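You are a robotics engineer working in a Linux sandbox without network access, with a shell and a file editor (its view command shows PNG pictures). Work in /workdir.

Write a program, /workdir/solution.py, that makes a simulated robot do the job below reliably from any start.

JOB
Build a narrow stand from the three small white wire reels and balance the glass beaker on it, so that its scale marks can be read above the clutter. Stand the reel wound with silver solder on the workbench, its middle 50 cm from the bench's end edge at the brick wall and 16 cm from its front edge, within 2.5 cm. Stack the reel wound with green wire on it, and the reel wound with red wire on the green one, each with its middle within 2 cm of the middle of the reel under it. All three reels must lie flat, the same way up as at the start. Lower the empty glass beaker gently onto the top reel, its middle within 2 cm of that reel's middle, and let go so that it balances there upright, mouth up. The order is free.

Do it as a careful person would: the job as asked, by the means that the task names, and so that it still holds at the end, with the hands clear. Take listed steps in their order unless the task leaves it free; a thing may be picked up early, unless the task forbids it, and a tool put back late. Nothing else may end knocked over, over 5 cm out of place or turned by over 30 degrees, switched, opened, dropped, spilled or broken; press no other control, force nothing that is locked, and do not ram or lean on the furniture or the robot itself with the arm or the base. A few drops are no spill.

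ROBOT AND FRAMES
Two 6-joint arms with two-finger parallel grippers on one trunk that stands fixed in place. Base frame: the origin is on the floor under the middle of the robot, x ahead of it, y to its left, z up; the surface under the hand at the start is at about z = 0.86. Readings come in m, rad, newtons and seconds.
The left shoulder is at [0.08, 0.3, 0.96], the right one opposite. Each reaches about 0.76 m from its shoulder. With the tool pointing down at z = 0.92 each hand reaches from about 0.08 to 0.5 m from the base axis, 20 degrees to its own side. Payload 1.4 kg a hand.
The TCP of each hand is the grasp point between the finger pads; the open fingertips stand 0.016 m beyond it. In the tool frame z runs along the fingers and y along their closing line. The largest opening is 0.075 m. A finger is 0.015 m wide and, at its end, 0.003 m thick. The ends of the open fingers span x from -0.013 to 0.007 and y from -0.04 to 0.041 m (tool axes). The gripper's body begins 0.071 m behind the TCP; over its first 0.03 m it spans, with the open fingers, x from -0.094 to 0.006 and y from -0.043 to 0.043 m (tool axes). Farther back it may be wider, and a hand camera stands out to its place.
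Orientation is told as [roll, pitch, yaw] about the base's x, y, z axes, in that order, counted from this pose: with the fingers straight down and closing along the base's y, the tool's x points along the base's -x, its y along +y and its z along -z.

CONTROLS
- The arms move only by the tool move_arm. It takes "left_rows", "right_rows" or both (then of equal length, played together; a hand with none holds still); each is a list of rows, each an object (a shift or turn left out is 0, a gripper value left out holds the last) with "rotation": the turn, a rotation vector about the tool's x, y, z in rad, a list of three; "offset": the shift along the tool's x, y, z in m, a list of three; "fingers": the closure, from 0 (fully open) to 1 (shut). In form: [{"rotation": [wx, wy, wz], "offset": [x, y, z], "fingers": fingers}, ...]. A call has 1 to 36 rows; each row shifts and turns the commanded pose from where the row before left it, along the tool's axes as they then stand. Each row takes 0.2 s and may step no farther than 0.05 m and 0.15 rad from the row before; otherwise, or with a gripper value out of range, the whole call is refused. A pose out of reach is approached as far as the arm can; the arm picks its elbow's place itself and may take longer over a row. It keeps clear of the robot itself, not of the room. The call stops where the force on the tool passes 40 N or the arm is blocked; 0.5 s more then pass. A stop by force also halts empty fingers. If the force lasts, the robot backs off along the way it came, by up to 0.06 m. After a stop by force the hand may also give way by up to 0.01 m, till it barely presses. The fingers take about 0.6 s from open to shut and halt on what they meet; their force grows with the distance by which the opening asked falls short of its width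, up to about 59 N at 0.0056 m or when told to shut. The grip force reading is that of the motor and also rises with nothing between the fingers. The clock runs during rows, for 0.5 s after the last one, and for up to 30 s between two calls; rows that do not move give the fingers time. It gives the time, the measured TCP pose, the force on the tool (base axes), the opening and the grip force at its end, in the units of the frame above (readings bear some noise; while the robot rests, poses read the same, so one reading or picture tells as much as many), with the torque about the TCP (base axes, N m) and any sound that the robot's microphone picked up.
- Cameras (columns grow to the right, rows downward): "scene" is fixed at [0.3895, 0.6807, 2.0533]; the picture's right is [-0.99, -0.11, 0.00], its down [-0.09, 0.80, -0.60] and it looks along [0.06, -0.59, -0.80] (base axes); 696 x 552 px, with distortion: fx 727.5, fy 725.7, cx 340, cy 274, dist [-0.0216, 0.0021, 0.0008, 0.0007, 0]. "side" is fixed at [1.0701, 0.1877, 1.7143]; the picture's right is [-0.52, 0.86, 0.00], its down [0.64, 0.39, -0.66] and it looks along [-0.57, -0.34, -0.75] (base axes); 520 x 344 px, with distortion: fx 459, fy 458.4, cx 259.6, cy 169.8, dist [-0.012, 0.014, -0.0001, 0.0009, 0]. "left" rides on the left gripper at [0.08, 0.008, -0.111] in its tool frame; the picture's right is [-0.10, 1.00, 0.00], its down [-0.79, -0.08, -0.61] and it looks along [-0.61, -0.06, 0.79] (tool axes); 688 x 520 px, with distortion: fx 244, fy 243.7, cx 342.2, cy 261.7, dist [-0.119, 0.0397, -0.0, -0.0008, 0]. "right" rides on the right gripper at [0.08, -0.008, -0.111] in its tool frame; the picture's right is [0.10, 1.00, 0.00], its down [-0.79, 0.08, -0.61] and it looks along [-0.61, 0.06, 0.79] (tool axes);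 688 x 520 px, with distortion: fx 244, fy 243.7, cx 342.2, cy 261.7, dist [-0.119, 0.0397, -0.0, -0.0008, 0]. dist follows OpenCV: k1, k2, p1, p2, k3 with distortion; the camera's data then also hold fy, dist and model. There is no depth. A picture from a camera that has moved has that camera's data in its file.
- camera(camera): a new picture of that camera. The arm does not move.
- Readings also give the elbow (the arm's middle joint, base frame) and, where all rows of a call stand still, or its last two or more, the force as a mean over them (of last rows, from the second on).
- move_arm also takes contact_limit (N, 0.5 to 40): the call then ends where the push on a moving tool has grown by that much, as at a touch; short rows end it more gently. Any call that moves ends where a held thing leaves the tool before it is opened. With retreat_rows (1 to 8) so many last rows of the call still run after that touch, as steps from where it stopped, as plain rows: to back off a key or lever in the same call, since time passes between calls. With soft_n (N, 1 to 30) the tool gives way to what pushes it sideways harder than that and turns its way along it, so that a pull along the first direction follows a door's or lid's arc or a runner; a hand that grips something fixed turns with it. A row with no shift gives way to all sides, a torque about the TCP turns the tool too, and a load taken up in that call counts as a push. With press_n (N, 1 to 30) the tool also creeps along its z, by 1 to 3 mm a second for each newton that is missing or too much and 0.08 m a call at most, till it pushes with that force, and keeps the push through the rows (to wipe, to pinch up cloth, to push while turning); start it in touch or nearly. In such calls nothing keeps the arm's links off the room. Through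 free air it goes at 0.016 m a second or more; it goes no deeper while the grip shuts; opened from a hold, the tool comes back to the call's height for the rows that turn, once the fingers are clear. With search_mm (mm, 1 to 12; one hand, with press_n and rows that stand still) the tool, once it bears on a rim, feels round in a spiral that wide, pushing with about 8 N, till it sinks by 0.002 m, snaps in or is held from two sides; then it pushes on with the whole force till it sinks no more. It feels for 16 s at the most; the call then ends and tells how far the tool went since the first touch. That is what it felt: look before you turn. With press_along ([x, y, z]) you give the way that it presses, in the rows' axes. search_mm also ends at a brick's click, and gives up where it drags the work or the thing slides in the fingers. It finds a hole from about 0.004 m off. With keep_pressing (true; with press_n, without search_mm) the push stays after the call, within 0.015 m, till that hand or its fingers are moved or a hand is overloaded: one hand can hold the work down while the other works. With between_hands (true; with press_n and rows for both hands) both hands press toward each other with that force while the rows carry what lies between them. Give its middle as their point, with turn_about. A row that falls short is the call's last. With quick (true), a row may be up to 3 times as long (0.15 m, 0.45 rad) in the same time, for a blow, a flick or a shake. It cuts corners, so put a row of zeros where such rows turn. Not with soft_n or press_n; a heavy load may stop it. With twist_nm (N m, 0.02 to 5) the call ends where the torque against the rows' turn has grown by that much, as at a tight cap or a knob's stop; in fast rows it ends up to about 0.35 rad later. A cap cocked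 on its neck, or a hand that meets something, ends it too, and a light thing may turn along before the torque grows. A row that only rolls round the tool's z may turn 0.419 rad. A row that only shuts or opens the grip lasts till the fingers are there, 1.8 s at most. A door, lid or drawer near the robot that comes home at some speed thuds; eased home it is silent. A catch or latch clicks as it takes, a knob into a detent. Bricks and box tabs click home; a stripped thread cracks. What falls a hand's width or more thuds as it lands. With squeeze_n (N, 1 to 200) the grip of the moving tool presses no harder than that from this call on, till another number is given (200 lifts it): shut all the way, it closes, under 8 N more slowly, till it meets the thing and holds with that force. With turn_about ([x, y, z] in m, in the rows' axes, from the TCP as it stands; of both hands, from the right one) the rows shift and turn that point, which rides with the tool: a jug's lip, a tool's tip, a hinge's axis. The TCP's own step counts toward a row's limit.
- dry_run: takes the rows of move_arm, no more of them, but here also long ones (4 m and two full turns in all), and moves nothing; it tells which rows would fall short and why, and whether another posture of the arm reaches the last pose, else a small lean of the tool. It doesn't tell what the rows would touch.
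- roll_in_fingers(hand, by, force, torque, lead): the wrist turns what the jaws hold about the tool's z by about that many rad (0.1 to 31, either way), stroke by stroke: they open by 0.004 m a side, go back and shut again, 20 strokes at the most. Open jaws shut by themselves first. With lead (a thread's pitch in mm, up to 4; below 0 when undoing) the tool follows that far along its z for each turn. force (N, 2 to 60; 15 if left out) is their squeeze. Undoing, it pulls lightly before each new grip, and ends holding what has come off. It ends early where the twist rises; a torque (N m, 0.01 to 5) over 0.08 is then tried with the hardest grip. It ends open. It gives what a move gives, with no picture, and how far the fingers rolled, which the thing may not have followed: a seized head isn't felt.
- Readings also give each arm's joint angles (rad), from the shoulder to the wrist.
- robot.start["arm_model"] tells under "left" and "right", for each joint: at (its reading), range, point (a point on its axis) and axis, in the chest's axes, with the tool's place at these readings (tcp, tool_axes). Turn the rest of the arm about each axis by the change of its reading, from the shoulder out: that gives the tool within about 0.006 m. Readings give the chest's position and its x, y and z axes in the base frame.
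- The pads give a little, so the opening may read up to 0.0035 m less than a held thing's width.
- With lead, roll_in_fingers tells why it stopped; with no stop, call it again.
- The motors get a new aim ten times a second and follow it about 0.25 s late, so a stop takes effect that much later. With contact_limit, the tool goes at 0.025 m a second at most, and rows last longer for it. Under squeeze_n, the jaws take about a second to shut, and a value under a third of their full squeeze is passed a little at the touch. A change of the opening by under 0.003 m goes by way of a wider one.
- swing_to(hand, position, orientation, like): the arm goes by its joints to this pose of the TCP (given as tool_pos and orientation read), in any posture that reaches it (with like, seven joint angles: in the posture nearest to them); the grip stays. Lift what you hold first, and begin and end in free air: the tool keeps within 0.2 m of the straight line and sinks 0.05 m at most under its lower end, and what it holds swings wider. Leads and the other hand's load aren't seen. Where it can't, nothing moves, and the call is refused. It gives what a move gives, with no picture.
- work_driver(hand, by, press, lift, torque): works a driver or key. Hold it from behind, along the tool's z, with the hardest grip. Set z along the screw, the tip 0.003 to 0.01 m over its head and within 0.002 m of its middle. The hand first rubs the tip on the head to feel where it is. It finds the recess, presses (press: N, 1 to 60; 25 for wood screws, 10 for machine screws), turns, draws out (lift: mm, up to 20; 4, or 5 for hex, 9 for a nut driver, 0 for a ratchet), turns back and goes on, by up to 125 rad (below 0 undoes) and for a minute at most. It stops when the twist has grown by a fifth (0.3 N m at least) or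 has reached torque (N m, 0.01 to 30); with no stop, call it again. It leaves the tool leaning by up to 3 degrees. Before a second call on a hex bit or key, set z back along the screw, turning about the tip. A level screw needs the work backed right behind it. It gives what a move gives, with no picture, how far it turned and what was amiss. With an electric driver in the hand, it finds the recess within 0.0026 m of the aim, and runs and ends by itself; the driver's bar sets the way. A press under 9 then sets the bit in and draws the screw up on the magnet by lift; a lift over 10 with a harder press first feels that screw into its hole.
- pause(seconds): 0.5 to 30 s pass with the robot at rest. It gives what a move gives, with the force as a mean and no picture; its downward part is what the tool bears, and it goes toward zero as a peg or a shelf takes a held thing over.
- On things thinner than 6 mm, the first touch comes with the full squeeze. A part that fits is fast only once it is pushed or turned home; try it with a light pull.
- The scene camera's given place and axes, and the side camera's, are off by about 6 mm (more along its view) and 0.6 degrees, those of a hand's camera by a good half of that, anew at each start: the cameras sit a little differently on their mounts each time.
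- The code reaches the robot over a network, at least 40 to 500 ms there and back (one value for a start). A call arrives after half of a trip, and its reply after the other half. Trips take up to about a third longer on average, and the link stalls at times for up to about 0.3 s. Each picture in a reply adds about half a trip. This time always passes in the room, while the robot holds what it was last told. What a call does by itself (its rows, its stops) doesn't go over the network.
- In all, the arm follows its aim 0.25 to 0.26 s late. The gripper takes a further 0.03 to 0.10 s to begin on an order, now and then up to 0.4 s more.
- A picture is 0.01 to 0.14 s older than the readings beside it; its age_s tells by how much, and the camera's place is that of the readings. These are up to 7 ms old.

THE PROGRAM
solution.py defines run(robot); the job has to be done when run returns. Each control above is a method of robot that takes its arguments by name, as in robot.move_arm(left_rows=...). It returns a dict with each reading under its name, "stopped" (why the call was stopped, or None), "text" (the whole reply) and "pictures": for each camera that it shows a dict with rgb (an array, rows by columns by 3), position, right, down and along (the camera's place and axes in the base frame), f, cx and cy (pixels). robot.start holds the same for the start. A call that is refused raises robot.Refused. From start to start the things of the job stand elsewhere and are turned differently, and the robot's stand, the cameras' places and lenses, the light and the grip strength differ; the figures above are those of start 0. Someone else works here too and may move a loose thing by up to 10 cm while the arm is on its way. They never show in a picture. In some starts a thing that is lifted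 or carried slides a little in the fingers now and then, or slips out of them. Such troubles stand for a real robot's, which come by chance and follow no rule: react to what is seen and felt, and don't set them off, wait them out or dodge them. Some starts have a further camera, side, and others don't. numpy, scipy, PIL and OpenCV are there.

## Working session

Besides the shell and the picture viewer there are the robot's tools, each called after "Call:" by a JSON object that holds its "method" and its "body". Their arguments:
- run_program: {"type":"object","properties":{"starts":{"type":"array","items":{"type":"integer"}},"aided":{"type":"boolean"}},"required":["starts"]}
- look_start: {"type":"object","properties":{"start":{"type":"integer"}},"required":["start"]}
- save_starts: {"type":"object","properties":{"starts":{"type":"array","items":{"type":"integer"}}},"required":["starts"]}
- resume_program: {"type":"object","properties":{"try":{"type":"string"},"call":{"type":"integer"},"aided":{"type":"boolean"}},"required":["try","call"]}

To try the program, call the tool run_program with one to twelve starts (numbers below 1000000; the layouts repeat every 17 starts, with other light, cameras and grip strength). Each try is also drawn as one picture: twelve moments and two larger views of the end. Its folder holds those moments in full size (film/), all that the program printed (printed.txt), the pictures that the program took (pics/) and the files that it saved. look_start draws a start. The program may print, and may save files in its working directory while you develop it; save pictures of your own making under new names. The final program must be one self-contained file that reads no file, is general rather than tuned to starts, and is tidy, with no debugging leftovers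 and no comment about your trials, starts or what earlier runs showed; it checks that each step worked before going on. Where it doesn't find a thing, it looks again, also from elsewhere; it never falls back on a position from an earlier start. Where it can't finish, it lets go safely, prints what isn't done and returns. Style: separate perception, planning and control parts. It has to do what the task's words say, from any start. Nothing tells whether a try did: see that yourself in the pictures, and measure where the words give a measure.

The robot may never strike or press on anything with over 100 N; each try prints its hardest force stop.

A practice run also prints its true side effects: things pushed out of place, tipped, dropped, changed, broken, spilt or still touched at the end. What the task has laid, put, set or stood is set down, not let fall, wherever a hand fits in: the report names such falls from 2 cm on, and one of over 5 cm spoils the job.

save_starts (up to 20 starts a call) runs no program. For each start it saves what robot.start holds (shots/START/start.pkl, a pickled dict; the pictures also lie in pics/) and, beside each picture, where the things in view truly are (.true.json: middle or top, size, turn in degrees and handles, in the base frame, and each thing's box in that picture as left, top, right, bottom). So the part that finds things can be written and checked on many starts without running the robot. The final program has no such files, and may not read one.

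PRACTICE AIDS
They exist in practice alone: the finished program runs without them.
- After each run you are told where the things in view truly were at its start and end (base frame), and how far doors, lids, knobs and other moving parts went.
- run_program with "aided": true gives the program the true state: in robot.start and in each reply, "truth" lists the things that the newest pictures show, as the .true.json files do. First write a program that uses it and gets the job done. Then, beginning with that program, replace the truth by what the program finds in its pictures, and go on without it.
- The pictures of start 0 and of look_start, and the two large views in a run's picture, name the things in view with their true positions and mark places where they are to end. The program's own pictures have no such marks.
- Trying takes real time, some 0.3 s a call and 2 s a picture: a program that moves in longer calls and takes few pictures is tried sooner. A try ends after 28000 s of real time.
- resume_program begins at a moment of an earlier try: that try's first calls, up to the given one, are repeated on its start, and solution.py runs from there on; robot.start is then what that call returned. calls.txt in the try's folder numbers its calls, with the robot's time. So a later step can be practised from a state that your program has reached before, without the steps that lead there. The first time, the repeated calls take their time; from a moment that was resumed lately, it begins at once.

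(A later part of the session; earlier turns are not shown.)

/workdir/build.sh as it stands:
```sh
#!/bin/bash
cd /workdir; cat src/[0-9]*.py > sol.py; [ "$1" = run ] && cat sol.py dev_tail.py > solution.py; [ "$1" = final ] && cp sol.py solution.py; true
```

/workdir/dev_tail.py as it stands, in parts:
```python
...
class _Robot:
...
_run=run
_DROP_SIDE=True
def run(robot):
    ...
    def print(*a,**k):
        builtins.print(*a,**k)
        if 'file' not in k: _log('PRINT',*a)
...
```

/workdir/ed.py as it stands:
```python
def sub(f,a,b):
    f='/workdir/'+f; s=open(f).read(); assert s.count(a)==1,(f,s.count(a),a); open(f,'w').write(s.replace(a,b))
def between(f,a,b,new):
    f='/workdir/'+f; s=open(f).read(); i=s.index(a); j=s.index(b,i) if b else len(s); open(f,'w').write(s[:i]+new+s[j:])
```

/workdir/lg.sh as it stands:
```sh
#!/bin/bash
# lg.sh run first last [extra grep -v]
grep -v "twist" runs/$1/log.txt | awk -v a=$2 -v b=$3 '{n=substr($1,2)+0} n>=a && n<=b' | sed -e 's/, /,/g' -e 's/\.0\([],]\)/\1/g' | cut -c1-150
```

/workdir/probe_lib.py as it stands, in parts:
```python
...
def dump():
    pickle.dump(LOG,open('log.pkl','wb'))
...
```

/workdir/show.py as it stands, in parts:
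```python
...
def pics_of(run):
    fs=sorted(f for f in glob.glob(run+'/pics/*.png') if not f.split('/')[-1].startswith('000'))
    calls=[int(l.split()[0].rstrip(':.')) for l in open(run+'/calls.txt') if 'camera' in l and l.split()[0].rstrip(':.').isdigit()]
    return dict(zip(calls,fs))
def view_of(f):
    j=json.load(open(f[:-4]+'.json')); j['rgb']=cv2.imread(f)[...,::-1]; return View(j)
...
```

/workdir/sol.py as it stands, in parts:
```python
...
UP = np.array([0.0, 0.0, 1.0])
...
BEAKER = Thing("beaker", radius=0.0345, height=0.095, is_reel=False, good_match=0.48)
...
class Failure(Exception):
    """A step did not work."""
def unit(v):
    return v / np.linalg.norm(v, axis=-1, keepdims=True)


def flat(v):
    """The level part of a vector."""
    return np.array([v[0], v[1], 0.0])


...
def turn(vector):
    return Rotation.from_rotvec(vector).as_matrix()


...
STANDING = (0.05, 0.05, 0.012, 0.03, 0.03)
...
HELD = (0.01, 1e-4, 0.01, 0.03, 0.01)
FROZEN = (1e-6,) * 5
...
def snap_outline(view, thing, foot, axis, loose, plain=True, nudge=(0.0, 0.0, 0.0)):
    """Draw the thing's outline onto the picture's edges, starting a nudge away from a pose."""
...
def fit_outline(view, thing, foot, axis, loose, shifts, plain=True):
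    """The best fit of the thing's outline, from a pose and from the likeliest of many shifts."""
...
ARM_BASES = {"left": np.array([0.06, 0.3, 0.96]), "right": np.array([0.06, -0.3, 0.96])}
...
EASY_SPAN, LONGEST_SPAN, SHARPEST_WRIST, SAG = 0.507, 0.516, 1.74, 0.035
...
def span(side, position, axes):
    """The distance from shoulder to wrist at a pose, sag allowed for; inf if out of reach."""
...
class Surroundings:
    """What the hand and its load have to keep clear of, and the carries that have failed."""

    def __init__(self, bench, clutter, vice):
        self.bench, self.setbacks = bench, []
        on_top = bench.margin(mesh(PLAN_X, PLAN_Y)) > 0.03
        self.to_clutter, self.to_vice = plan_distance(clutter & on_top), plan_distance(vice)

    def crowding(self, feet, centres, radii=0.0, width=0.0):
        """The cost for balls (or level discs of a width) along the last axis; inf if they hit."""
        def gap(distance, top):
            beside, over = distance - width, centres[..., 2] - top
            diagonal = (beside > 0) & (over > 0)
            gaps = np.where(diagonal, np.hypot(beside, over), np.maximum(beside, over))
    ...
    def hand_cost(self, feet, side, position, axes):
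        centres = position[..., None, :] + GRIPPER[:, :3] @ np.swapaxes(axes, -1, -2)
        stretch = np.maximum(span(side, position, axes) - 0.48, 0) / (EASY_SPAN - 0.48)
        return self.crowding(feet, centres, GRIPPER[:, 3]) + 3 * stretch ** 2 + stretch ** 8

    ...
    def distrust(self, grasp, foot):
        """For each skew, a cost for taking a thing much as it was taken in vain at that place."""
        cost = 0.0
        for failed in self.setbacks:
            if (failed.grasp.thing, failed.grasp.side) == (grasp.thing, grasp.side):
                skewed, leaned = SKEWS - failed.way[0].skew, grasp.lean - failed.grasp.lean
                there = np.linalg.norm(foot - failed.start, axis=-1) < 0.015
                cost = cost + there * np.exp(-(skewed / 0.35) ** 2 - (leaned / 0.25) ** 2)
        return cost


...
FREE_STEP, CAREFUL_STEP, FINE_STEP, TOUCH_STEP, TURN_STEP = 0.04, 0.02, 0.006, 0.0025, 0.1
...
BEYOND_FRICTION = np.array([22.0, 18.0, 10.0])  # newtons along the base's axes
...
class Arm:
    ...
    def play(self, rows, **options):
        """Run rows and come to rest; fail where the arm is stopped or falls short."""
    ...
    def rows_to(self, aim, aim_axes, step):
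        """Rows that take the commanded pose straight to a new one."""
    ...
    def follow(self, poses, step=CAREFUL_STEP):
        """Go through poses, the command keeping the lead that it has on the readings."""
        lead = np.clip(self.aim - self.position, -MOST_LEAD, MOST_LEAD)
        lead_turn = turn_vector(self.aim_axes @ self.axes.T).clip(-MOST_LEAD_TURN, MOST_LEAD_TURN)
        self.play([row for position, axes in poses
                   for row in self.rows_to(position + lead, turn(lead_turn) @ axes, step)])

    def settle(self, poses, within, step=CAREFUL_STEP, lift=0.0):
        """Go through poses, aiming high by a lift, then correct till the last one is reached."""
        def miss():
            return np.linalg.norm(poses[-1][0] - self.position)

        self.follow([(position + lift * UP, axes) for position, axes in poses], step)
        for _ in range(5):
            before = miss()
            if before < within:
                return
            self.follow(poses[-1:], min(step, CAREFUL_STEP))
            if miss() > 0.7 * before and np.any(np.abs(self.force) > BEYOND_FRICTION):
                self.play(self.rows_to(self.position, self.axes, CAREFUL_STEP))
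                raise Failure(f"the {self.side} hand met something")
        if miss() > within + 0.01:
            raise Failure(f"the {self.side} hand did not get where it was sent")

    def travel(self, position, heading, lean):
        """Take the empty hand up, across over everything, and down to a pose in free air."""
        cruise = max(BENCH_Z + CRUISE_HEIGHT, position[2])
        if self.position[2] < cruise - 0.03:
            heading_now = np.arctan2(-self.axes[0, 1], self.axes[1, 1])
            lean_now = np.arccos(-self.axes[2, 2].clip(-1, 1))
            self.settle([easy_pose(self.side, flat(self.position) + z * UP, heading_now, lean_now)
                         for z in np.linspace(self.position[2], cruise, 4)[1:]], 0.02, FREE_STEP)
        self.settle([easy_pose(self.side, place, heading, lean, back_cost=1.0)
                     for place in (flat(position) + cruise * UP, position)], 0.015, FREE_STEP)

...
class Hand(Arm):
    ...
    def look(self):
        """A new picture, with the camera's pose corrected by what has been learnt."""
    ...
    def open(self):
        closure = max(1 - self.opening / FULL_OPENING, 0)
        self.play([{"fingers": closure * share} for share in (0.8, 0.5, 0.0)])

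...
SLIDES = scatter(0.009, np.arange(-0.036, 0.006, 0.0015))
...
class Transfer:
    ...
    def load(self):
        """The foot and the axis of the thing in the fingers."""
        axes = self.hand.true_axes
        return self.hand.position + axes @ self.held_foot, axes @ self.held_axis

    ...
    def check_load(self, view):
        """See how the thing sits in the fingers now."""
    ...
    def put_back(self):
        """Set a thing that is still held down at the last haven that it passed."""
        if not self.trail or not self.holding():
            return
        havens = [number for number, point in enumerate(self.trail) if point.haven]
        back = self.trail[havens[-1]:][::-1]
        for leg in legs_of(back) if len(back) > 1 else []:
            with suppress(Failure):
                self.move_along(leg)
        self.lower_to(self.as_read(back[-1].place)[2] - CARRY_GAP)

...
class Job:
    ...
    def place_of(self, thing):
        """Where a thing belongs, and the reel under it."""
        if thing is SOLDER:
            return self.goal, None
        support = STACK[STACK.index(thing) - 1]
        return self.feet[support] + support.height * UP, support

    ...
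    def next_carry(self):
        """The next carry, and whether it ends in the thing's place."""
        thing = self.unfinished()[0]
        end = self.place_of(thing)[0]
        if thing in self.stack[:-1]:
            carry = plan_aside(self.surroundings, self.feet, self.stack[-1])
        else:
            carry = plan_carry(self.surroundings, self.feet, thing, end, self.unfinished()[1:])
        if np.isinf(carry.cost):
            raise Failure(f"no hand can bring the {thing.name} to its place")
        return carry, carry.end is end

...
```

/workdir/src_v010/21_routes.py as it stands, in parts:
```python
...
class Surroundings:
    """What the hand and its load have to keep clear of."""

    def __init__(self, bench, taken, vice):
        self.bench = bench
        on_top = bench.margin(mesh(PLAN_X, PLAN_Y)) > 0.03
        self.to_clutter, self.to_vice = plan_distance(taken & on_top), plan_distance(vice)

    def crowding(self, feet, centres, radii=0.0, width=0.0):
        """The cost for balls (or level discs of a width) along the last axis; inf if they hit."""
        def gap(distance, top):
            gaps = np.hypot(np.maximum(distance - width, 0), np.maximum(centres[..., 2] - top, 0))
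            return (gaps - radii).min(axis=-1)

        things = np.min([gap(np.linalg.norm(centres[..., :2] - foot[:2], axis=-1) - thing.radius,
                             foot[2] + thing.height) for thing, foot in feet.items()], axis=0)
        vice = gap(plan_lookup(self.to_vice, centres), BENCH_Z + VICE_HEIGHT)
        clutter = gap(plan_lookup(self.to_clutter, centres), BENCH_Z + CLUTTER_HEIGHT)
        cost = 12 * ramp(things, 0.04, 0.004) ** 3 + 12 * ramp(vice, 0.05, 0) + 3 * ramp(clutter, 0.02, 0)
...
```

```bash
cd /workdir && ./lg.sh 019_start132 204 232; ./lg.sh 019_start127 236 246
```

```text
[204 295]    fit bea m0.63 d [-0,0,-0] ax [-0.6,0.4] err [-7.6,-16.4,24.2] z 109.0 tilt 1 F
[204 295]    fit bea m0.67 d [-1.5,1.1,1.7] ax [-0.8,1.4] err [-9,-15.3,25.8] z 109.0 tilt 1 H
[205 298]   mv l 8 [465.8,-81.8,1069.5] lead [2.2,-4.1,5.2] [-0.8,-0.6,-0.3] F [-4.3,5.1,-3.5] w 67.5
[206 300]   mv l 1 [467.9,-84.4,1054.3] lead [1.4,-4.3,6.8] [-0.9,-0.8,-0.5] F [-1.7,4.3,-3.1] w 67.5
[207 300]    fit bea m0.63 d [-0,0,-0] ax [-0.6,0.4] err [-10.6,-18.5,23.7] z 107.0 tilt 1 F
[207 300]    fit bea m0.62 d [-0.2,0.3,1] ax [-1.8,1.2] err [-10.9,-18.3,24.7] z 107.0 tilt 1 H
[207 300] >line_up
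[208 300]    fit red m0.84 d [0,-0.6,4.8] ax [1.5,-0.9] err [-4.7,-24.1,21.5] z 56.0 tilt 0 
[208 300]    fit bea m0.62 d [-0,0,-0] ax [-2.1,1.2] err [-9,-19.5,23.7] z 107.0 tilt 1 F
[208 300]    fit bea m0.61 d [-0.1,0.1,-0.2] ax [-1.9,1.1] err [-9,-19.4,23.5] z 107.0 tilt 1 H
[209 304]   mv l 10 [509.3,-124.7,1055.6] lead [0.6,-2.8,3.9] [-0.7,-0.3,-0.3] F [-4.4,5.3,-3.7] w 67.5
[210 306]   mv l 2 [509.3,-124.4,1032.8] lead [-0.5,-1.5,16.9] [-1.9,-1.4,-0.3] F [6.5,-5.7,2.9] w 67.5
[211 307]   mv l 3 [508.1,-124.3,1042.2] lead [-0.4,-0.4,20.4] [-2.1,-1.7,-0.3] F [6.3,-6.4,2.3] w 67.5
[212 307]    fit red m0.95 d [-1.3,1.9,1.2] ax [-1.9,2.1] err [-2.9,-24.1,24.2] z 56.0 tilt 0 
[212 307]    fit bea m0.59 d [-0,0,-0] ax [2.1,-2.3] err [-12,-16.8,27.4] z 91.0 tilt 3 F
[212 307]    fit bea m0.59 d [0.3,-0.3,-0.1] ax [1.7,-1.9] err [-11.7,-17.1,27.3] z 91.0 tilt 3 H
[213 310]   mv l 2 [502.6,-117.4,1049.9] lead [0.4,-0.2,16.9] [-2.1,-1.9,-0.2] F [5.6,-5,1.1] w 67.5
[214 310]    fit red m0.91 d [0.3,2.6,1] ax [-0.2,0.3] err [-6,-17.7,25.5] z 56.0 tilt 0 
[214 310]    fit bea m0.62 d [-0,0,-0] ax [0.4,-0.5] err [-9.7,-15.7,25.2] z 101.0 tilt 1 F
[214 310]    fit bea m0.61 d [-0.2,0.2,0.8] ax [-0.6,0.3] err [-9.9,-15.6,26.1] z 101.0 tilt 1 H
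[215 312]   mv l 1 [502.9,-115.4,1044.2] lead [1.4,0.5,19.9] [-2.3,-2.2,-0.3] F [4.8,-4.7,1.9] w 67.5
[216 313]   mv l 1 [503.6,-114.8,1045.4] lead [1.7,0.5,22.7] [-2.3,-2.4,-0.4] F [1.9,-1.8,-2] w 67.5
[217 313]    fit red m0.91 d [0.2,0.6,0.3] ax [-0.2,0.1] err [-6.2,-16.4,25.9] z 56.0 tilt 0 
[217 313]    fit bea m0.61 d [-0,0,-0] ax [0.8,-0.6] err [-10.2,-14.9,25.7] z 96.0 tilt 1 F
[217 313]    fit bea m0.61 d [-0.2,0.2,0.6] ax [0,-0.1] err [-10.3,-14.8,26.3] z 96.0 tilt 1 H
[217 313] >touch_down
[218 315]   mv l 1 [503.7,-115.1,1046.5] lead [1.6,0.8,19.1] [-2.1,-2.1,-0.4] F [5.5,-5.9,2.3] w 67.5
[219 316]   mv l 1 [503.4,-114.7,1044.3] lead [1.6,0.6,18.8] [-1.8,-2,-0.5] F [5.7,-5.6,1.5] w 67.5
[220 317]   mv l 1 [503.7,-114.5,1040.5] lead [1.4,0.2,20.1] [-1.6,-1.9,-0.2] F [-0.4,-1,-2.2] w 67.5
[221 319]   mv l 1 [503.5,-114.9,1040.8] lead [1.4,0.3,17.3] [-1.5,-1.6,0.1] F [4.8,-4.3,0.2] w 67.5
[222 320]   mv l 1 [503.3,-114.4,1040.6] lead [1.6,-0.2,15] [-1.3,-1.6,0.2] F [8,-6.4,2] w 67.5
[223 321]   mv l 1 [503.7,-114.3,1038.6] lead [1.4,-0.8,14.5] [-1.3,-1.5,-0.1] F [0.3,-0.6,-1.5] w 67.5
[224 322]   mv l 1 [503.9,-114.2,1036.5] lead [0.9,-1.4,14.1] [-1.3,-1.4,-0.3] F [3.9,-3.9,0.7] w 67.5
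[225 324]   mv l 1 [503.8,-113.9,1032.2] lead [0.6,-2.4,15.9] [-1.5,-1.6,-0.3] F [-2.8,2.9,-3.2] w 67.5
[226 325]   mv l 1 [503.7,-114.4,1032] lead [0.4,-2.9,13.6] [-1.7,-1.8,-0.2] F [1.2,-2,0.7] w 67.5
[227 326]   mv l 1 [504.6,-117.3,1032.5] lead [-0.7,-0.4,10.6] [-1.1,-1.1,-0] F [4.1,-5.1,2.5] w 67.5
[228 327]   mv l 1 [504.7,-116.8,1032.4] lead [-2,1.5,8.2] [-0.6,-0.5,0.2] F [2.7,-3.6,-0.3] w 67.5
[229 329]   mv l 4 [504.4,-116,1032.5] lead [-1.7,0.7,12.3] [-0.7,-0.6,0.2] F [0.1,1.5,-2.3] w 67.5
[229 329] >withdraw
[230 331]   mv l 3 [504.4,-116,1032.8] lead [-1.7,0.7,12] [-0.6,-0.6,0] F [2.1,-2.8,-0.4] w 75.1
[231 333]   mv l 4 [463.6,-78.5,1036.3] lead [-1,0.8,8.5] [-0.9,-0.9,-0.1] F [3.6,-4,1.9] w 75.1
[232 334]   mv l 3 [461.2,-75.1,1076.1] lead [-1.6,0.9,10.2] [-0.7,-0.4,-0.5] F [-0.1,-0.5,-1.8] w 75.1
[232 334] >inspect_stack
[236 284]   mv l 1 [581.5,6.4,1032.2] lead [2.3,-0.1,22.6] [-1.3,-2.4,0.2] F [3.9,-2.2,-2.5] w 67.9
[237 284]    fit bea m0.24 d [0,0,0] ax [-0.7,0.7] err [9.7,2.8,-6] z 110.0 tilt 3 F
[237 284]    fit bea m0.54 d [5.3,-3.6,-3.7] ax [-0.7,0.9] err [15,-0.8,-9.7] z 110.0 tilt 3 H
[238 287]   mv l 7 [576.2,-68.4,1048.8] lead [2.4,-3,8.1] [-0.7,-1.2,-0.1] F [-4.3,3.4,-3] w 67.9
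[239 288]   mv l 1 [576.1,-70.5,1039.3] lead [1.8,-4.1,4.1] [-0.6,-0.8,-0.5] F [-2.5,2.6,-1.4] w 67.9
[240 288]    fit bea m0.28 d [0,0,-0] ax [-1.1,0.9] err [13.7,-0.8,-5.4] z 113.0 tilt 6 F
[240 288]    fit bea m0.66 d [3.4,-2.8,-2.7] ax [-1.6,1.1] err [17.1,-3.6,-8.1] z 113.0 tilt 6 H
[240 288] >line_up
[241 288]    fit red m0.90 d [0.1,-0.5,-0.1] ax [0.4,0.8] err [10.2,-1.4,-9.1] z 56.0 tilt 0 
[241 288]    fit bea m0.64 d [-0,0,-0] ax [-2,0.3] err [17.6,-2.5,-8.1] z 113.0 tilt 6 F
[241 288]    fit bea m0.66 d [-0.2,0.2,0.1] ax [-2.1,0.3] err [17.3,-2.3,-8] z 113.0 tilt 6 H
[242 291]   mv l 8 [613.8,-99.1,1033.8] lead [1.8,-3.6,7.1] [-0.8,-1.1,-0.4] F [-6.8,5.3,-3.5] w 67.9
[243 292]   mv l 2 [613.4,-99,1022.5] lead [1,-3.3,8.9] [-1.1,-1.5,-0.3] F [2.9,-1.9,0.1] w 67.9
[244 292]    fit red m0.77 d [0.4,1.1,1.6] ax [0.1,-0] err [11.5,1.5,-7.7] z 56.0 tilt 0 
[244 292]    fit bea m0.64 d [-0,-0,-0] ax [-1.6,-0.2] err [17.6,-1.5,-8.3] z 96.0 tilt 6 F
[244 292]    fit bea m0.64 d [0,-0.1,-0.1] ax [-1.6,-0.2] err [17.6,-1.5,-8.4] z 96.0 tilt 6 H
[244 292] >touch_down
[245 294]   mv l 1 [613.3,-99.3,1020.3] lead [1.1,-3,8.6] [-1.2,-1.6,-0.2] F [1.2,-0.3,0.3] w 67.9
[246 295]   mv l 1 [613,-99,1014.3] lead [0.7,-3.2,12.1] [-1.2,-1.8,-0.2] F [2.4,-1.6,0.1] w 67.9
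```

```bash
cd /workdir && cat t_held.py common.py | head -60; grep -h "fit bea.* H$" runs/01[0-9]*/log.txt | grep -o "tilt [0-9]*" | sort | uniq -c; grep -E "fit bea.*tilt ([4-9]|1[0-9]) H$" runs/01[0-9]*/log.txt | cut -d: -f1 | uniq -c
```

```text
from t_fit import *
def one(i):
    s=S[i]; rs=np.random.RandomState(i); v=vw(s); th=T[s['name']]
    ref=s['foot']; p=ref+[0,0,rs.uniform(0,.03)]+unit(flat(ref-v.origin))*rs.uniform(-.004,.004)
    u=snap_outline(v,th,p,s['axis'],FROZEN,th.is_reel); u0=snap_outline(v,th,ref,s['axis'],FROZEN,th.is_reel)
    r=fit_outline(v,th,p,s['axis'],HELD,SLIDES,th.is_reel)
    return i,r.match,np.linalg.norm(r.foot-ref),u.match*(p[2]-ref[2]>.005),u0.match
if __name__=='__main__':
    from multiprocessing import Pool
    I=[i for i,s in enumerate(S) if s['held'] and s['tilt']<5 and s['true'][2]>.863 and np.linalg.norm(s['foot']-s['true']-s['e'])<.01]
    with Pool(2) as p: R=np.array(p.map(one,I))
    np.set_printoptions(suppress=True,precision=2)
    for n in T:
        r=R[[S[int(i)]['name']==n for i in R[:,0]]]
        print(n,len(r),'match',np.percentile(r[:,1],[0,5,50]),'err',np.percentile(r[:,2]*1000,[50,95,100]),'wrong frozen',np.percentile(r[:,3],[50,95,100]),'right frozen',np.percentile(r[:,4],[0,5,50]),'min gain',(r[:,1]-r[:,3]).min().round(2))
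        print('   ',[(S[int(x[0])]['run'][6:],S[int(x[0])]['n'],round(float(x[1]),2),round(float(x[4]),2),round(x[2]*1000)) for x in r if x[2]>.005])
import pickle,json,numpy as np,glob,os,cv2
def load(s):
    d=pickle.load(open(f'/workdir/shots/{s}/start.pkl','rb'))
    t={}
    for f in glob.glob(f'/workdir/shots/{s}/pics/*.true.json'):
        for th in json.load(open(f))['things']:
            t.setdefault(th['name'],th)
    for th in json.load(open(f'/workdir/shots/{s}/pics/000_scene.true.json'))['things']: t[th['name']]=th
    return d,t
def proj(p,X):
    R=np.array([p['right'],p['down'],p['along']]); Y=(np.asarray(X)-p['position'])@R.T
    x=Y[...,0]/Y[...,2];y=Y[...,1]/Y[...,2];r2=x*x+y*y;k1,k2,p1,p2,k3=p['dist']
    g=1+k1*r2+k2*r2*r2
    return np.stack([p['f']*(x*g+2*p1*x*y+p2*(r2+2*x*x))+p['cx'],p['fy']*(y*g+p1*(r2+2*y*y)+2*p2*x*y)+p['cy']],-1),Y[...,2]
def circ(c,r,z,n=48):
    a=np.linspace(0,2*np.pi,n,endpoint=False); return np.stack([c[0]+r*np.cos(a),c[1]+r*np.sin(a),z+0*a],-1)
def draw(im,p,X,col,k=1):
    uv,z=proj(p,X)
    if z.min()>0.02: cv2.polylines(im,[np.round(((uv+.5)*k-.5)*16).astype(np.int32)],True,col,1,cv2.LINE_AA,4)
def grid(ims,n):
    ims=list(ims)
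    while len(ims)%n: ims.append(ims[0]*0)
    return np.vstack([np.hstack(ims[i:i+n]) for i in range(0,len(ims),n)])
    100 tilt 0
    299 tilt 1
     29 tilt 2
     23 tilt 3
     11 tilt 4
      4 tilt 5
      7 tilt 6
      2 runs/011_start0/log.txt
      1 runs/013_start107/log.txt
      8 runs/013_start108/log.txt
      3 runs/017_start108/log.txt
      2 runs/017_start110/log.txt
      1 runs/017_start116/log.txt
      1 runs/019_start126/log.txt
      3 runs/019_start127/log.txt
      1 runs/019_start130/log.txt
```

```bash
cd /workdir && cat show.py; grep -E "fit bea.*tilt ([4-9]|1[0-9]) H$" runs/01[0-9]*/log.txt | cut -c6-140; python3 show.py runs/019_start127 "[237,240,241,244]"
```

```text
import sys,glob,json,pickle
from common import *
from sol import *
T={t.name:t for t in STACK}
def pics_of(run):
    fs=sorted(f for f in glob.glob(run+'/pics/*.png') if not f.split('/')[-1].startswith('000'))
    calls=[int(l.split()[0].rstrip(':.')) for l in open(run+'/calls.txt') if 'camera' in l and l.split()[0].rstrip(':.').isdigit()]
    return dict(zip(calls,fs))
def view_of(f):
    j=json.load(open(f[:-4]+'.json')); j['rgb']=cv2.imread(f)[...,::-1]; return View(j)
def overlay(im,v,th,foot,axis,cov,k,col):
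    F=facing(foot,axis,v.origin); pts=outline(th,F@(v.origin-foot),not cov)[0]
    for p in v.project(foot+pts@F): cv2.circle(im,tuple(np.round(((p+.5)*k-.5)*16).astype(int)),12,col,-1,cv2.LINE_AA,4)
if __name__=='__main__':
    run=sys.argv[1]; P=pics_of(run); fits=pickle.load(open(run+'/fits.pkl','rb')); ims=[]
    crop=len(sys.argv)>3
    for n in eval(sys.argv[2]):
        v=view_of(P[n]); k=3 if crop else 1; im=cv2.resize(cv2.imread(P[n]),None,fx=k,fy=k,interpolation=cv2.INTER_CUBIC); c=None
        for f in fits:
            if f[0]==n:
                v.origin,v.axes=f[2],f[3]; overlay(im,v,T[f[4]],f[9],f[10],f[8],k,(255,0,255) if f[11]>.45 else (0,200,255))
                if c is None: c=v.project(f[9]+UP*.014)*k
        if crop:
            c=np.array([688,520]) if c is None else c
            x,y=int(np.clip(c[0]-190,0,im.shape[1]-380)),int(np.clip(c[1]-150,0,im.shape[0]-380)); im=im[y:y+380,x:x+380][::-1,::-1].copy()
        else: im=cv2.resize(im,(688,520))
        cv2.putText(im,str(n),(5,20),0,.7,(0,0,255),2); ims.append(im)
    cv2.imwrite('pics/show.png',grid(ims,min(len(ims),4 if crop else 2)))
011_start0/log.txt:[259 315]    fit bea m0.61 d [1.6, -1.4, -1.3] ax [-2.2, 2.3] err [6.5, 0.7, -5.6] z 110.0 tilt 4 H
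011_start0/log.txt:[260 315]    fit bea m0.62 d [0.2, -0.2, -0.0] ax [-3.1, 2.2] err [7.7, 0.9, -5.6] z 110.0 tilt 4 H
013_start107/log.txt:[224 286]    fit bea m0.69 d [-1.5, -0.8, 2.1] ax [-2.3, -2.6] err [1.5, 4.5, 20.5] z 99.0 tilt 5 H
013_start108/log.txt:[421 582]    fit bea m0.61 d [3.7, -1.8, -0.8] ax [-0.7, 1.0] err [4.5, -7.9, 13.1] z 18.0 tilt 6 H
013_start108/log.txt:[424 586]    fit bea m0.52 d [-0.6, 0.3, 0.7] ax [-2.1, 1.1] err [3.7, -7.0, 15.5] z 112.0 tilt 6 H
013_start108/log.txt:[427 590]    fit bea m0.53 d [6.5, -4.3, -4.2] ax [-0.9, 0.8] err [10.1, -12.4, 9.5] z 107.0 tilt 6 H
013_start108/log.txt:[429 593]    fit bea m0.51 d [0.8, -0.6, -1.6] ax [0.7, 0.1] err [3.5, -9.2, 12.7] z 106.0 tilt 6 H
013_start108/log.txt:[602 826]    fit bea m0.58 d [7.5, -3.8, -2.1] ax [0.9, -0.9] err [2.9, -7.4, 12.9] z 22.0 tilt 4 H
013_start108/log.txt:[604 828]    fit bea m0.53 d [-0.3, 0.1, 3.2] ax [-3.9, 1.5] err [1.5, -6.6, 15.6] z 110.0 tilt 4 H
013_start108/log.txt:[607 832]    fit bea m0.51 d [-2.3, 1.6, 2.2] ax [0.2, 0.3] err [-0.7, -5.3, 14.3] z 110.0 tilt 4 H
013_start108/log.txt:[609 835]    fit bea m0.57 d [0.0, -0.1, -1.9] ax [3.7, -2.6] err [0.1, -8.0, 10.8] z 110.0 tilt 4 H
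017_start108/log.txt:[308 441]    fit bea m0.52 d [-2.6, 1.8, -0.4] ax [1.6, -2.3] err [1.0, -4.7, 13.1] z 91.0 tilt 4 H
017_start108/log.txt:[310 443]    fit bea m0.55 d [-4.6, 3.4, 3.4] ax [-2.5, 1.2] err [0.3, -1.1, 17.2] z 98.0 tilt 5 H
017_start108/log.txt:[312 445]    fit bea m0.53 d [-5.2, 3.8, 4.7] ax [-3.6, 2.3] err [-0.4, -0.3, 18.5] z 94.0 tilt 5 H
017_start110/log.txt:[209 260]    fit bea m0.59 d [-1.8, 1.5, 0.8] ax [-0.9, 0.1] err [18.7, 0.8, -8.7] z 98.0 tilt 4 H
017_start110/log.txt:[211 262]    fit bea m0.60 d [-1.6, 1.3, 0.8] ax [-1.3, 0.3] err [19.2, 0.3, -9.0] z 98.0 tilt 4 H
017_start116/log.txt:[211 259]    fit bea m0.59 d [-2.0, -0.8, 1.3] ax [4.1, 2.9] err [-4.0, -1.6, 12.7] z 94.0 tilt 5 H
019_start126/log.txt:[207 268]    fit bea m0.65 d [0.9, -1.1, -1.2] ax [0.5, -0.7] err [9.8, -10.2, 2.1] z 97.0 tilt 4 H
019_start127/log.txt:[240 288]    fit bea m0.66 d [3.4, -2.8, -2.7] ax [-1.6, 1.1] err [17.1, -3.6, -8.1] z 113.0 tilt 6 H
019_start127/log.txt:[241 288]    fit bea m0.66 d [-0.2, 0.2, 0.1] ax [-2.1, 0.3] err [17.3, -2.3, -8.0] z 113.0 tilt 6 H
019_start127/log.txt:[244 292]    fit bea m0.64 d [0.0, -0.1, -0.1] ax [-1.6, -0.2] err [17.6, -1.5, -8.4] z 96.0 tilt 6 H
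019_start130/log.txt:[223 291]    fit bea m0.58 d [-3.5, 3.4, 0.7] ax [2.5, -2.7] err [2.6, 4.8, -4.4] z 98.0 tilt 4 H
```

View /workdir/pics/show.png

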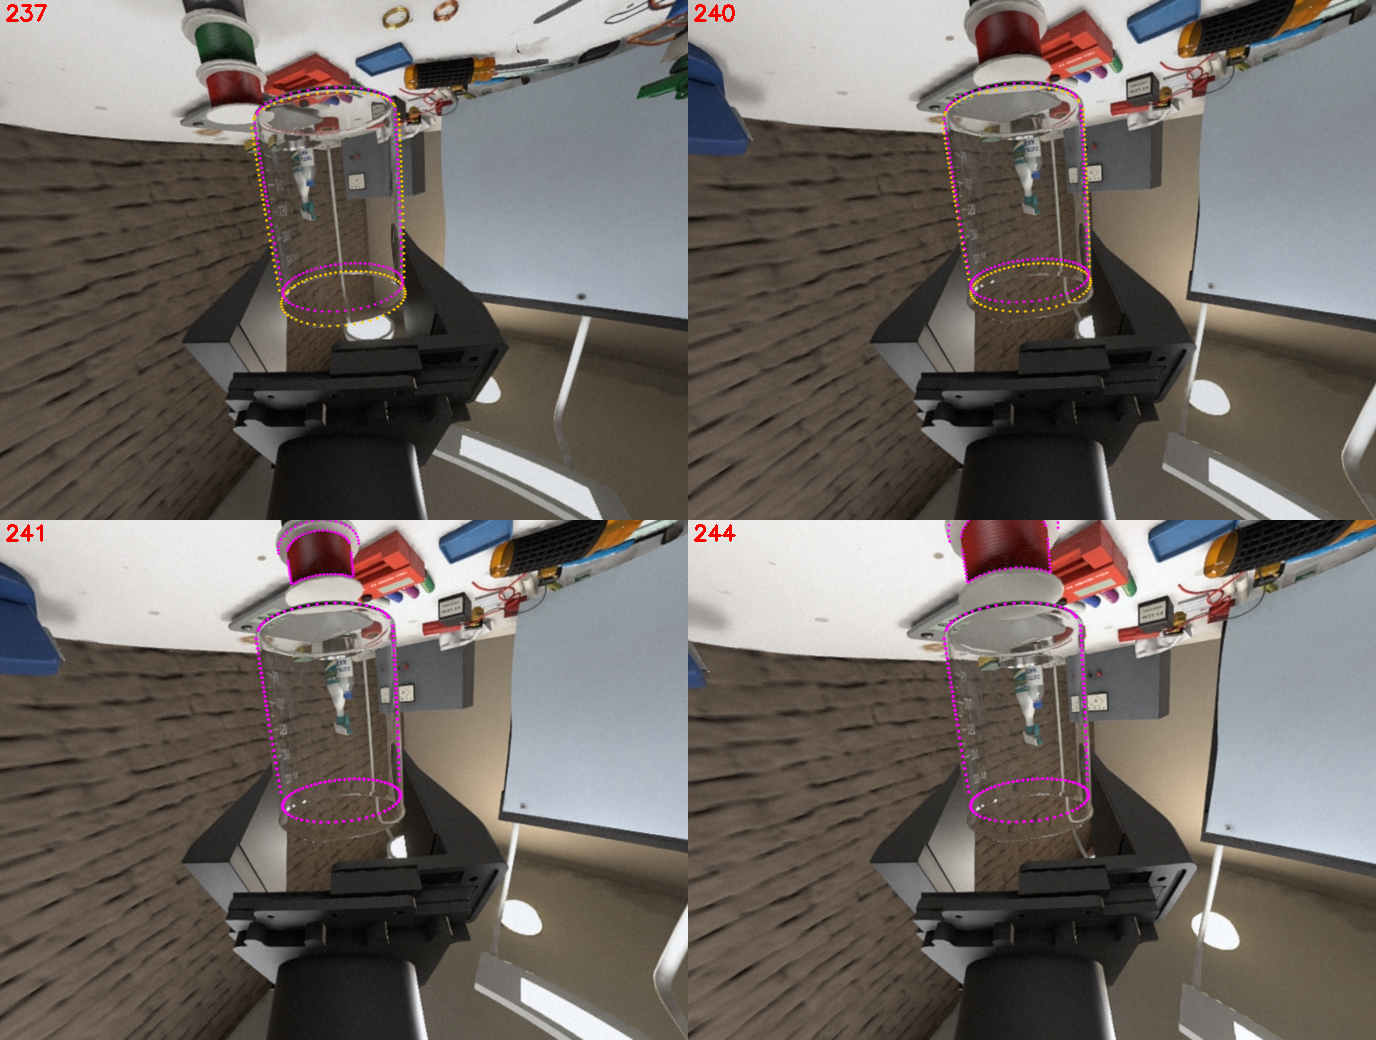

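```bash
cd /workdir && cat > t_pivot.py <<'E'
from show import *
import re
def cases(run):
    P=pics_of(run); fits=pickle.load(open(run+'/fits.pkl','rb')); out=[]
    sup={f[0]:f[9]-f[12][0] for f in fits if f[4]=='red reel' and f[7]==STANDING and f[11]>.6 and f[12]}
    for f in fits:
        if f[4]=='beaker' and f[7]==HELD and f[12] and f[0] in P: out.append((run,P[f[0]],f,sup.get(f[0])))
    return out
def one(c):
    run,p,f,se=c; v=view_of(p); v.origin,v.axes=f[2],f[3]; foot,axis=f[5],f[6]
    across=unit(np.cross(foot-v.origin,UP)); piv=foot+axis*.068
    res=[snap_outline(v,BEAKER,foot,axis,FROZEN,False)]
    for a in (0,-.09,.09):
        R=turn(across*a); res.append(fit_outline(v,BEAKER,piv+R@(foot-piv),R@axis,HELD,SLIDES,False))
    fw=unit(flat(foot-v.origin))
    return run[5:],f[0],f[12][1],[(r.match,np.degrees(r.axis@fw),np.nan if se is None else 1000*(r.foot-f[12][0]-se)@fw) for r in res]
if __name__=='__main__':
    from multiprocessing import Pool
    C=sum((cases(r) for r in sorted(glob.glob('runs/01[3789]*')) if os.path.exists(r+'/fits.pkl')),[])
    with Pool(2) as p: R=p.map(one,C)
    pickle.dump(R,open('pivot.pkl','wb'))
    for r in R:
        m=[x[0] for x in r[3]]
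        if r[2]>=4 or max(m[2:])>m[1]+.02: print(r[0],r[1],'tilt',r[2],' | '.join('%.2f %4.1f %4.1f'%x for x in r[3]))
    print(len(R))
E
export OMP_NUM_THREADS=1 OPENBLAS_NUM_THREADS=1; timeout 550 python3 t_pivot.py
```

```text
013_start100 294 tilt 2 0.35  1.1  nan | 0.64  1.4  nan | 0.69  5.6  nan | 0.63  1.0  nan
013_start102 210 tilt 0 0.56  2.6  nan | 0.59  2.9  nan | 0.61  4.8  nan | 0.57  1.0  nan
013_start107 224 tilt 5 0.61 -0.7  7.1 | 0.69 -3.2  5.4 | 0.69 -2.4  5.1 | 0.68 -5.8  5.9
013_start108 421 tilt 6 0.38  2.9  nan | 0.61 -1.1  nan | 0.60 -0.1  nan | 0.60 -1.6  nan
013_start108 424 tilt 6 0.51 -1.6  nan | 0.52 -2.4  nan | 0.52  1.3  nan | 0.50 -3.7  nan
013_start108 427 tilt 6 0.49 -1.0  nan | 0.53 -1.2  nan | 0.52  1.3  nan | 0.56 -6.4  nan
013_start108 429 tilt 6 0.46 -1.3  nan | 0.51  0.5  nan | 0.52  1.4  nan | 0.53 -6.0  nan
013_start108 602 tilt 4 0.19 -0.1  nan | 0.58  1.2  nan | 0.53  0.8  nan | 0.54 -1.7  nan
013_start108 604 tilt 4 0.45  1.6  nan | 0.53 -4.2  nan | 0.49  4.5  nan | 0.53 -4.9  nan
013_start108 607 tilt 4 0.49  1.6  nan | 0.51 -0.0  nan | 0.53  3.9  nan | 0.51  1.2  nan
013_start108 609 tilt 4 0.46  1.6  nan | 0.57  4.6  nan | 0.56  5.5  nan | 0.55 -1.1  nan
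017_start108 308 tilt 4 0.40 -0.6  6.3 | 0.52  2.5  3.2 | 0.54  3.8  2.8 | 0.47 -4.2  0.4
017_start108 310 tilt 5 0.44 -1.4  4.5 | 0.55 -2.8 -1.2 | 0.55 -2.6 -1.4 | 0.56 -4.8 -1.6
017_start108 312 tilt 5 0.43 -1.2  3.6 | 0.53 -4.3 -2.9 | 0.52  2.2  2.8 | 0.53 -4.6 -2.5
017_start110 209 tilt 4 0.51 -0.7  9.7 | 0.59 -0.8  7.4 | 0.59  0.4  6.5 | 0.57 -1.5  7.9
017_start110 211 tilt 4 0.51 -1.0  8.6 | 0.60 -1.1  6.5 | 0.59  0.1  5.4 | 0.59 -1.7  6.7
017_start111 224 tilt 3 0.42 -2.6  1.9 | 0.56  0.6  4.7 | 0.59  3.2  4.8 | 0.49 -5.2  5.9
017_start112 255 tilt 0 0.57 -1.4  nan | 0.62 -0.2  nan | 0.69  4.0  nan | 0.61 -0.4  nan
017_start112 257 tilt 0 0.50 -1.3  nan | 0.58 -4.0  nan | 0.66  4.4  nan | 0.59 -4.6  nan
017_start115 205 tilt 3 0.51 -0.9  nan | 0.58 -0.7  nan | 0.55  0.9  nan | 0.63 -6.1  nan
017_start115 206 tilt 3 0.52 -1.5 -9.9 | 0.55 -3.1 -8.7 | 0.55 -1.8 -9.3 | 0.62 -6.9 -4.0
017_start115 208 tilt 3 0.54  0.6 -9.4 | 0.59 -1.1 -8.2 | 0.58 -0.7 -8.5 | 0.62 -4.4 -3.5
017_start116 211 tilt 5 0.57  3.9 -15.6 | 0.60  4.8 -17.8 | 0.59  5.1 -18.1 | 0.60  4.4 -17.6
018_start117 252 tilt 0 0.33 -0.4  nan | 0.70  3.1  nan | 0.72  4.1  nan | 0.62 -0.2  nan
018_start122 210 tilt 0 0.58 -1.0  nan | 0.60 -0.3  nan | 0.71  3.9  nan | 0.59 -0.7  nan
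018_start123 242 tilt 2 0.21  0.0  nan | 0.45  1.9  nan | 0.48  6.8  nan | 0.47 -4.7  nan
019_start125 377 tilt 0 0.62 -1.5  nan | 0.64 -1.4  nan | 0.72  3.4  nan | 0.65 -1.6  nan
019_start126 207 tilt 4 0.61  0.0  9.7 | 0.66  0.6 11.3 | 0.66  4.7 17.7 | 0.65  0.1 11.8
019_start127 234 tilt 1 0.60 -0.5  nan | 0.64  0.4  nan | 0.67  4.0  nan | 0.64  0.2  nan
019_start127 237 tilt 3 0.24 -1.0  nan | 0.54 -1.0  nan | 0.57  0.4  nan | 0.52 -4.7  nan
019_start127 240 tilt 6 0.28 -1.4  nan | 0.66 -2.0  nan | 0.65 -1.5  nan | 0.65 -2.4  nan
019_start127 241 tilt 6 0.64 -1.8  6.4 | 0.66 -1.8  6.1 | 0.65 -1.3  5.9 | 0.65 -2.3  6.4
019_start127 244 tilt 6 0.64 -1.1  6.5 | 0.65 -1.0  6.6 | 0.65 -0.5  6.3 | 0.64 -1.6  6.9
019_start128 251 tilt 1 0.49 -1.7 -5.6 | 0.62 -1.5 -4.3 | 0.64  2.7 -5.0 | 0.61 -2.4 -2.9
019_start129 280 tilt 0 0.56 -1.4  nan | 0.61 -0.5  nan | 0.67  3.4  nan | 0.59 -1.1  nan
019_start129 281 tilt 0 0.55 -1.6 -1.4 | 0.60 -1.1 -1.3 | 0.67  3.3  2.2 | 0.59 -1.2 -2.0
019_start130 223 tilt 4 0.43  1.0 -2.7 | 0.58  3.7 -7.5 | 0.58  4.0 -7.8 | 0.57  3.4 -7.1
019_start132 214 tilt 1 0.62  0.6 -4.1 | 0.61 -0.6 -4.3 | 0.64  2.0 -5.5 | 0.61 -1.1 -4.3
358
```

```bash
cd /workdir && python3 - <<'E'
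from ed import *
between('src/30_arm.py','    def settle(','    def travel(','''    def settle(self, poses, within, step=CAREFUL_STEP, lift=0.0):
        """Go through poses, aiming high by a lift, then correct till the last one is reached.

        Corrections go down only a little at a time, since the arm drops when its friction lets go.
        """
        target, axes = poses[-1]

        def miss():
            return np.linalg.norm(target - self.position)

        self.follow([(position + lift * UP, turned) for position, turned in poses], step)
        for _ in range(8):
            before = miss()
            if before < within:
                return
            held_back = max(self.position[2] - target[2] - 0.6 * step, 0)
            self.follow([(target + held_back * UP, axes)], min(step, CAREFUL_STEP))
            if miss() > 0.7 * before and np.any(np.abs(self.force) > BEYOND_FRICTION):
                self.play(self.rows_to(self.position, self.axes, CAREFUL_STEP))
                raise Failure(f"the {self.side} hand met something")
        if miss() > within + 0.01:
            raise Failure(f"the {self.side} hand did not get where it was sent")

''')
f='src/21_routes.py'
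sub(f,'''    """What the hand and its load have to keep clear of, and the carries that have failed."""

    def __init__(self, bench, clutter, vice):
        self.bench, self.setbacks = bench, []
''','''    """What the hand and its load have to keep clear of.

    `setbacks` are the carries that have failed; `offsets` tell for each arm by how much its
    readings differ from the map, which adds to the reach that a place takes.
    """

    def __init__(self, bench, clutter, vice):
        self.bench, self.setbacks = bench, []
        self.offsets = {side: np.zeros(3) for side in ARM_BASES}
''')
sub(f,'''        stretch = np.maximum(span(side, position, axes) - 0.48, 0) / (EASY_SPAN - 0.48)
''','''        as_read = np.minimum(span(side, position + self.offsets[side], axes), LONGEST_SPAN)
        longer = np.maximum(span(side, position, axes), as_read)
        stretch = np.maximum(longer - 0.48, 0) / (EASY_SPAN - 0.48)
''')
sub(f,'cost = cost + there * np.exp(','cost = cost + 2 * there * np.exp(')
sub('src/40_job.py','''        end = self.place_of(thing)[0]
''','''        end = self.place_of(thing)[0]
        self.surroundings.offsets = {side: hand.offset for side, hand in self.hands.items()}
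''')
sub('src/32_transfer.py','''        havens = [number''','''        with suppress(Failure):
            self.check_load(self.hand.look())
        havens = [number''')
E
./build.sh; cat > t_off.py <<'E'
import sys,t_stress,numpy as np
from sol import *
old=Surroundings.__init__
def init(s,*a):
    old(s,*a); s.offsets={'left':np.array(O[0])/1e3,'right':np.array(O[1])/1e3}
Surroundings.__init__=init
if __name__=='__main__':
    from multiprocessing import Pool
    for O in ([(0,0,0),(0,0,0)],[(10,-12,18),(8,15,18)]):
        with Pool(2) as p: R=p.map(t_stress.one,[2,4,6,8,10,15],1)
        for r in R: print(r[0],' | '.join(r[4]))
E
export OMP_NUM_THREADS=1 OPENBLAS_NUM_THREADS=1; python3 t_off.py
```

```text
2 MOVE sol [ 0.66 -0.14] near 0.135 | sol r46 0.4 | gre r40 0.8 | red r46 1.2 | bea l68 0.9
4 sol r46 0.4 | gre r40 0.9 | MOVE red [0.6  0.04] near 0.136 | red r46 1.6 | bea l63 0.2[0.61 0.02] | bea r58 0.7
6 sol r40 0.4 | gre r46 0.9 | MOVE red [0.6  0.13] near 0.124 | red l40 0.4[0.52 0.05] | red r46 1.1 | bea l63 0.8
8 sol r40 0.6 | gre r40 0.9 | red r46 1.0 | MOVE bea [0.65 0.21] near 0.317 | bea l68 0.9
10 sol r46 0.6 | MOVE gre [ 0.5  -0.21] near 0.155 | gre r40 1.5 | red r46 2.4 | bea l68 0.9
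15 MOVE sol [ 0.64 -0.1 ] near 0.119 | sol r46 0.2 | gre r46 0.9 | red l40 0.2[0.53 0.05] | red r46 1.0 | bea l63 0.7
2 MOVE sol [ 0.66 -0.14] near 0.135 | sol r46 1.1 | gre r46 0.8 | red r46 2.8 | bea l63 2.2
4 sol r46 0.4 | gre r40 0.9 | MOVE red [0.6  0.04] near 0.136 | red r46 2.9 | bea l68 0.4[ 0.59 -0.  ] | bea r58 0.7
6 sol r46 0.5 | gre r46 1.0 | MOVE red [0.6  0.13] near 0.124 | red l40 0.5[0.52 0.05] | red r46 2.2 | bea l68 0.9
8 sol r40 0.9 | gre r46 0.9 | red r46 2.1 | MOVE bea [0.65 0.21] near 0.317 | bea l68 2.3
10 sol r46 1.0 | MOVE gre [ 0.5  -0.21] near 0.155 | gre r46 1.5 | red l40 0.2[ 0.53 -0.  ] | red r46 1.0 | bea l68 2.3
15 MOVE sol [ 0.64 -0.1 ] near 0.119 | sol r46 1.1 | gre r46 1.0 | red l40 0.2[0.53 0.05] | red r46 1.9 | bea l68 0.8
```

```bash
cd /workdir && sed -i 's/^_DROP_SIDE=True/_DROP_SIDE=False/' dev_tail.py && ./build.sh run && python3 -c "import solution" && python3 t_unused.py; awk 'length($0)>100 {print FILENAME":"FNR}' src/*.py
```

```text
[('_', 485)]
```

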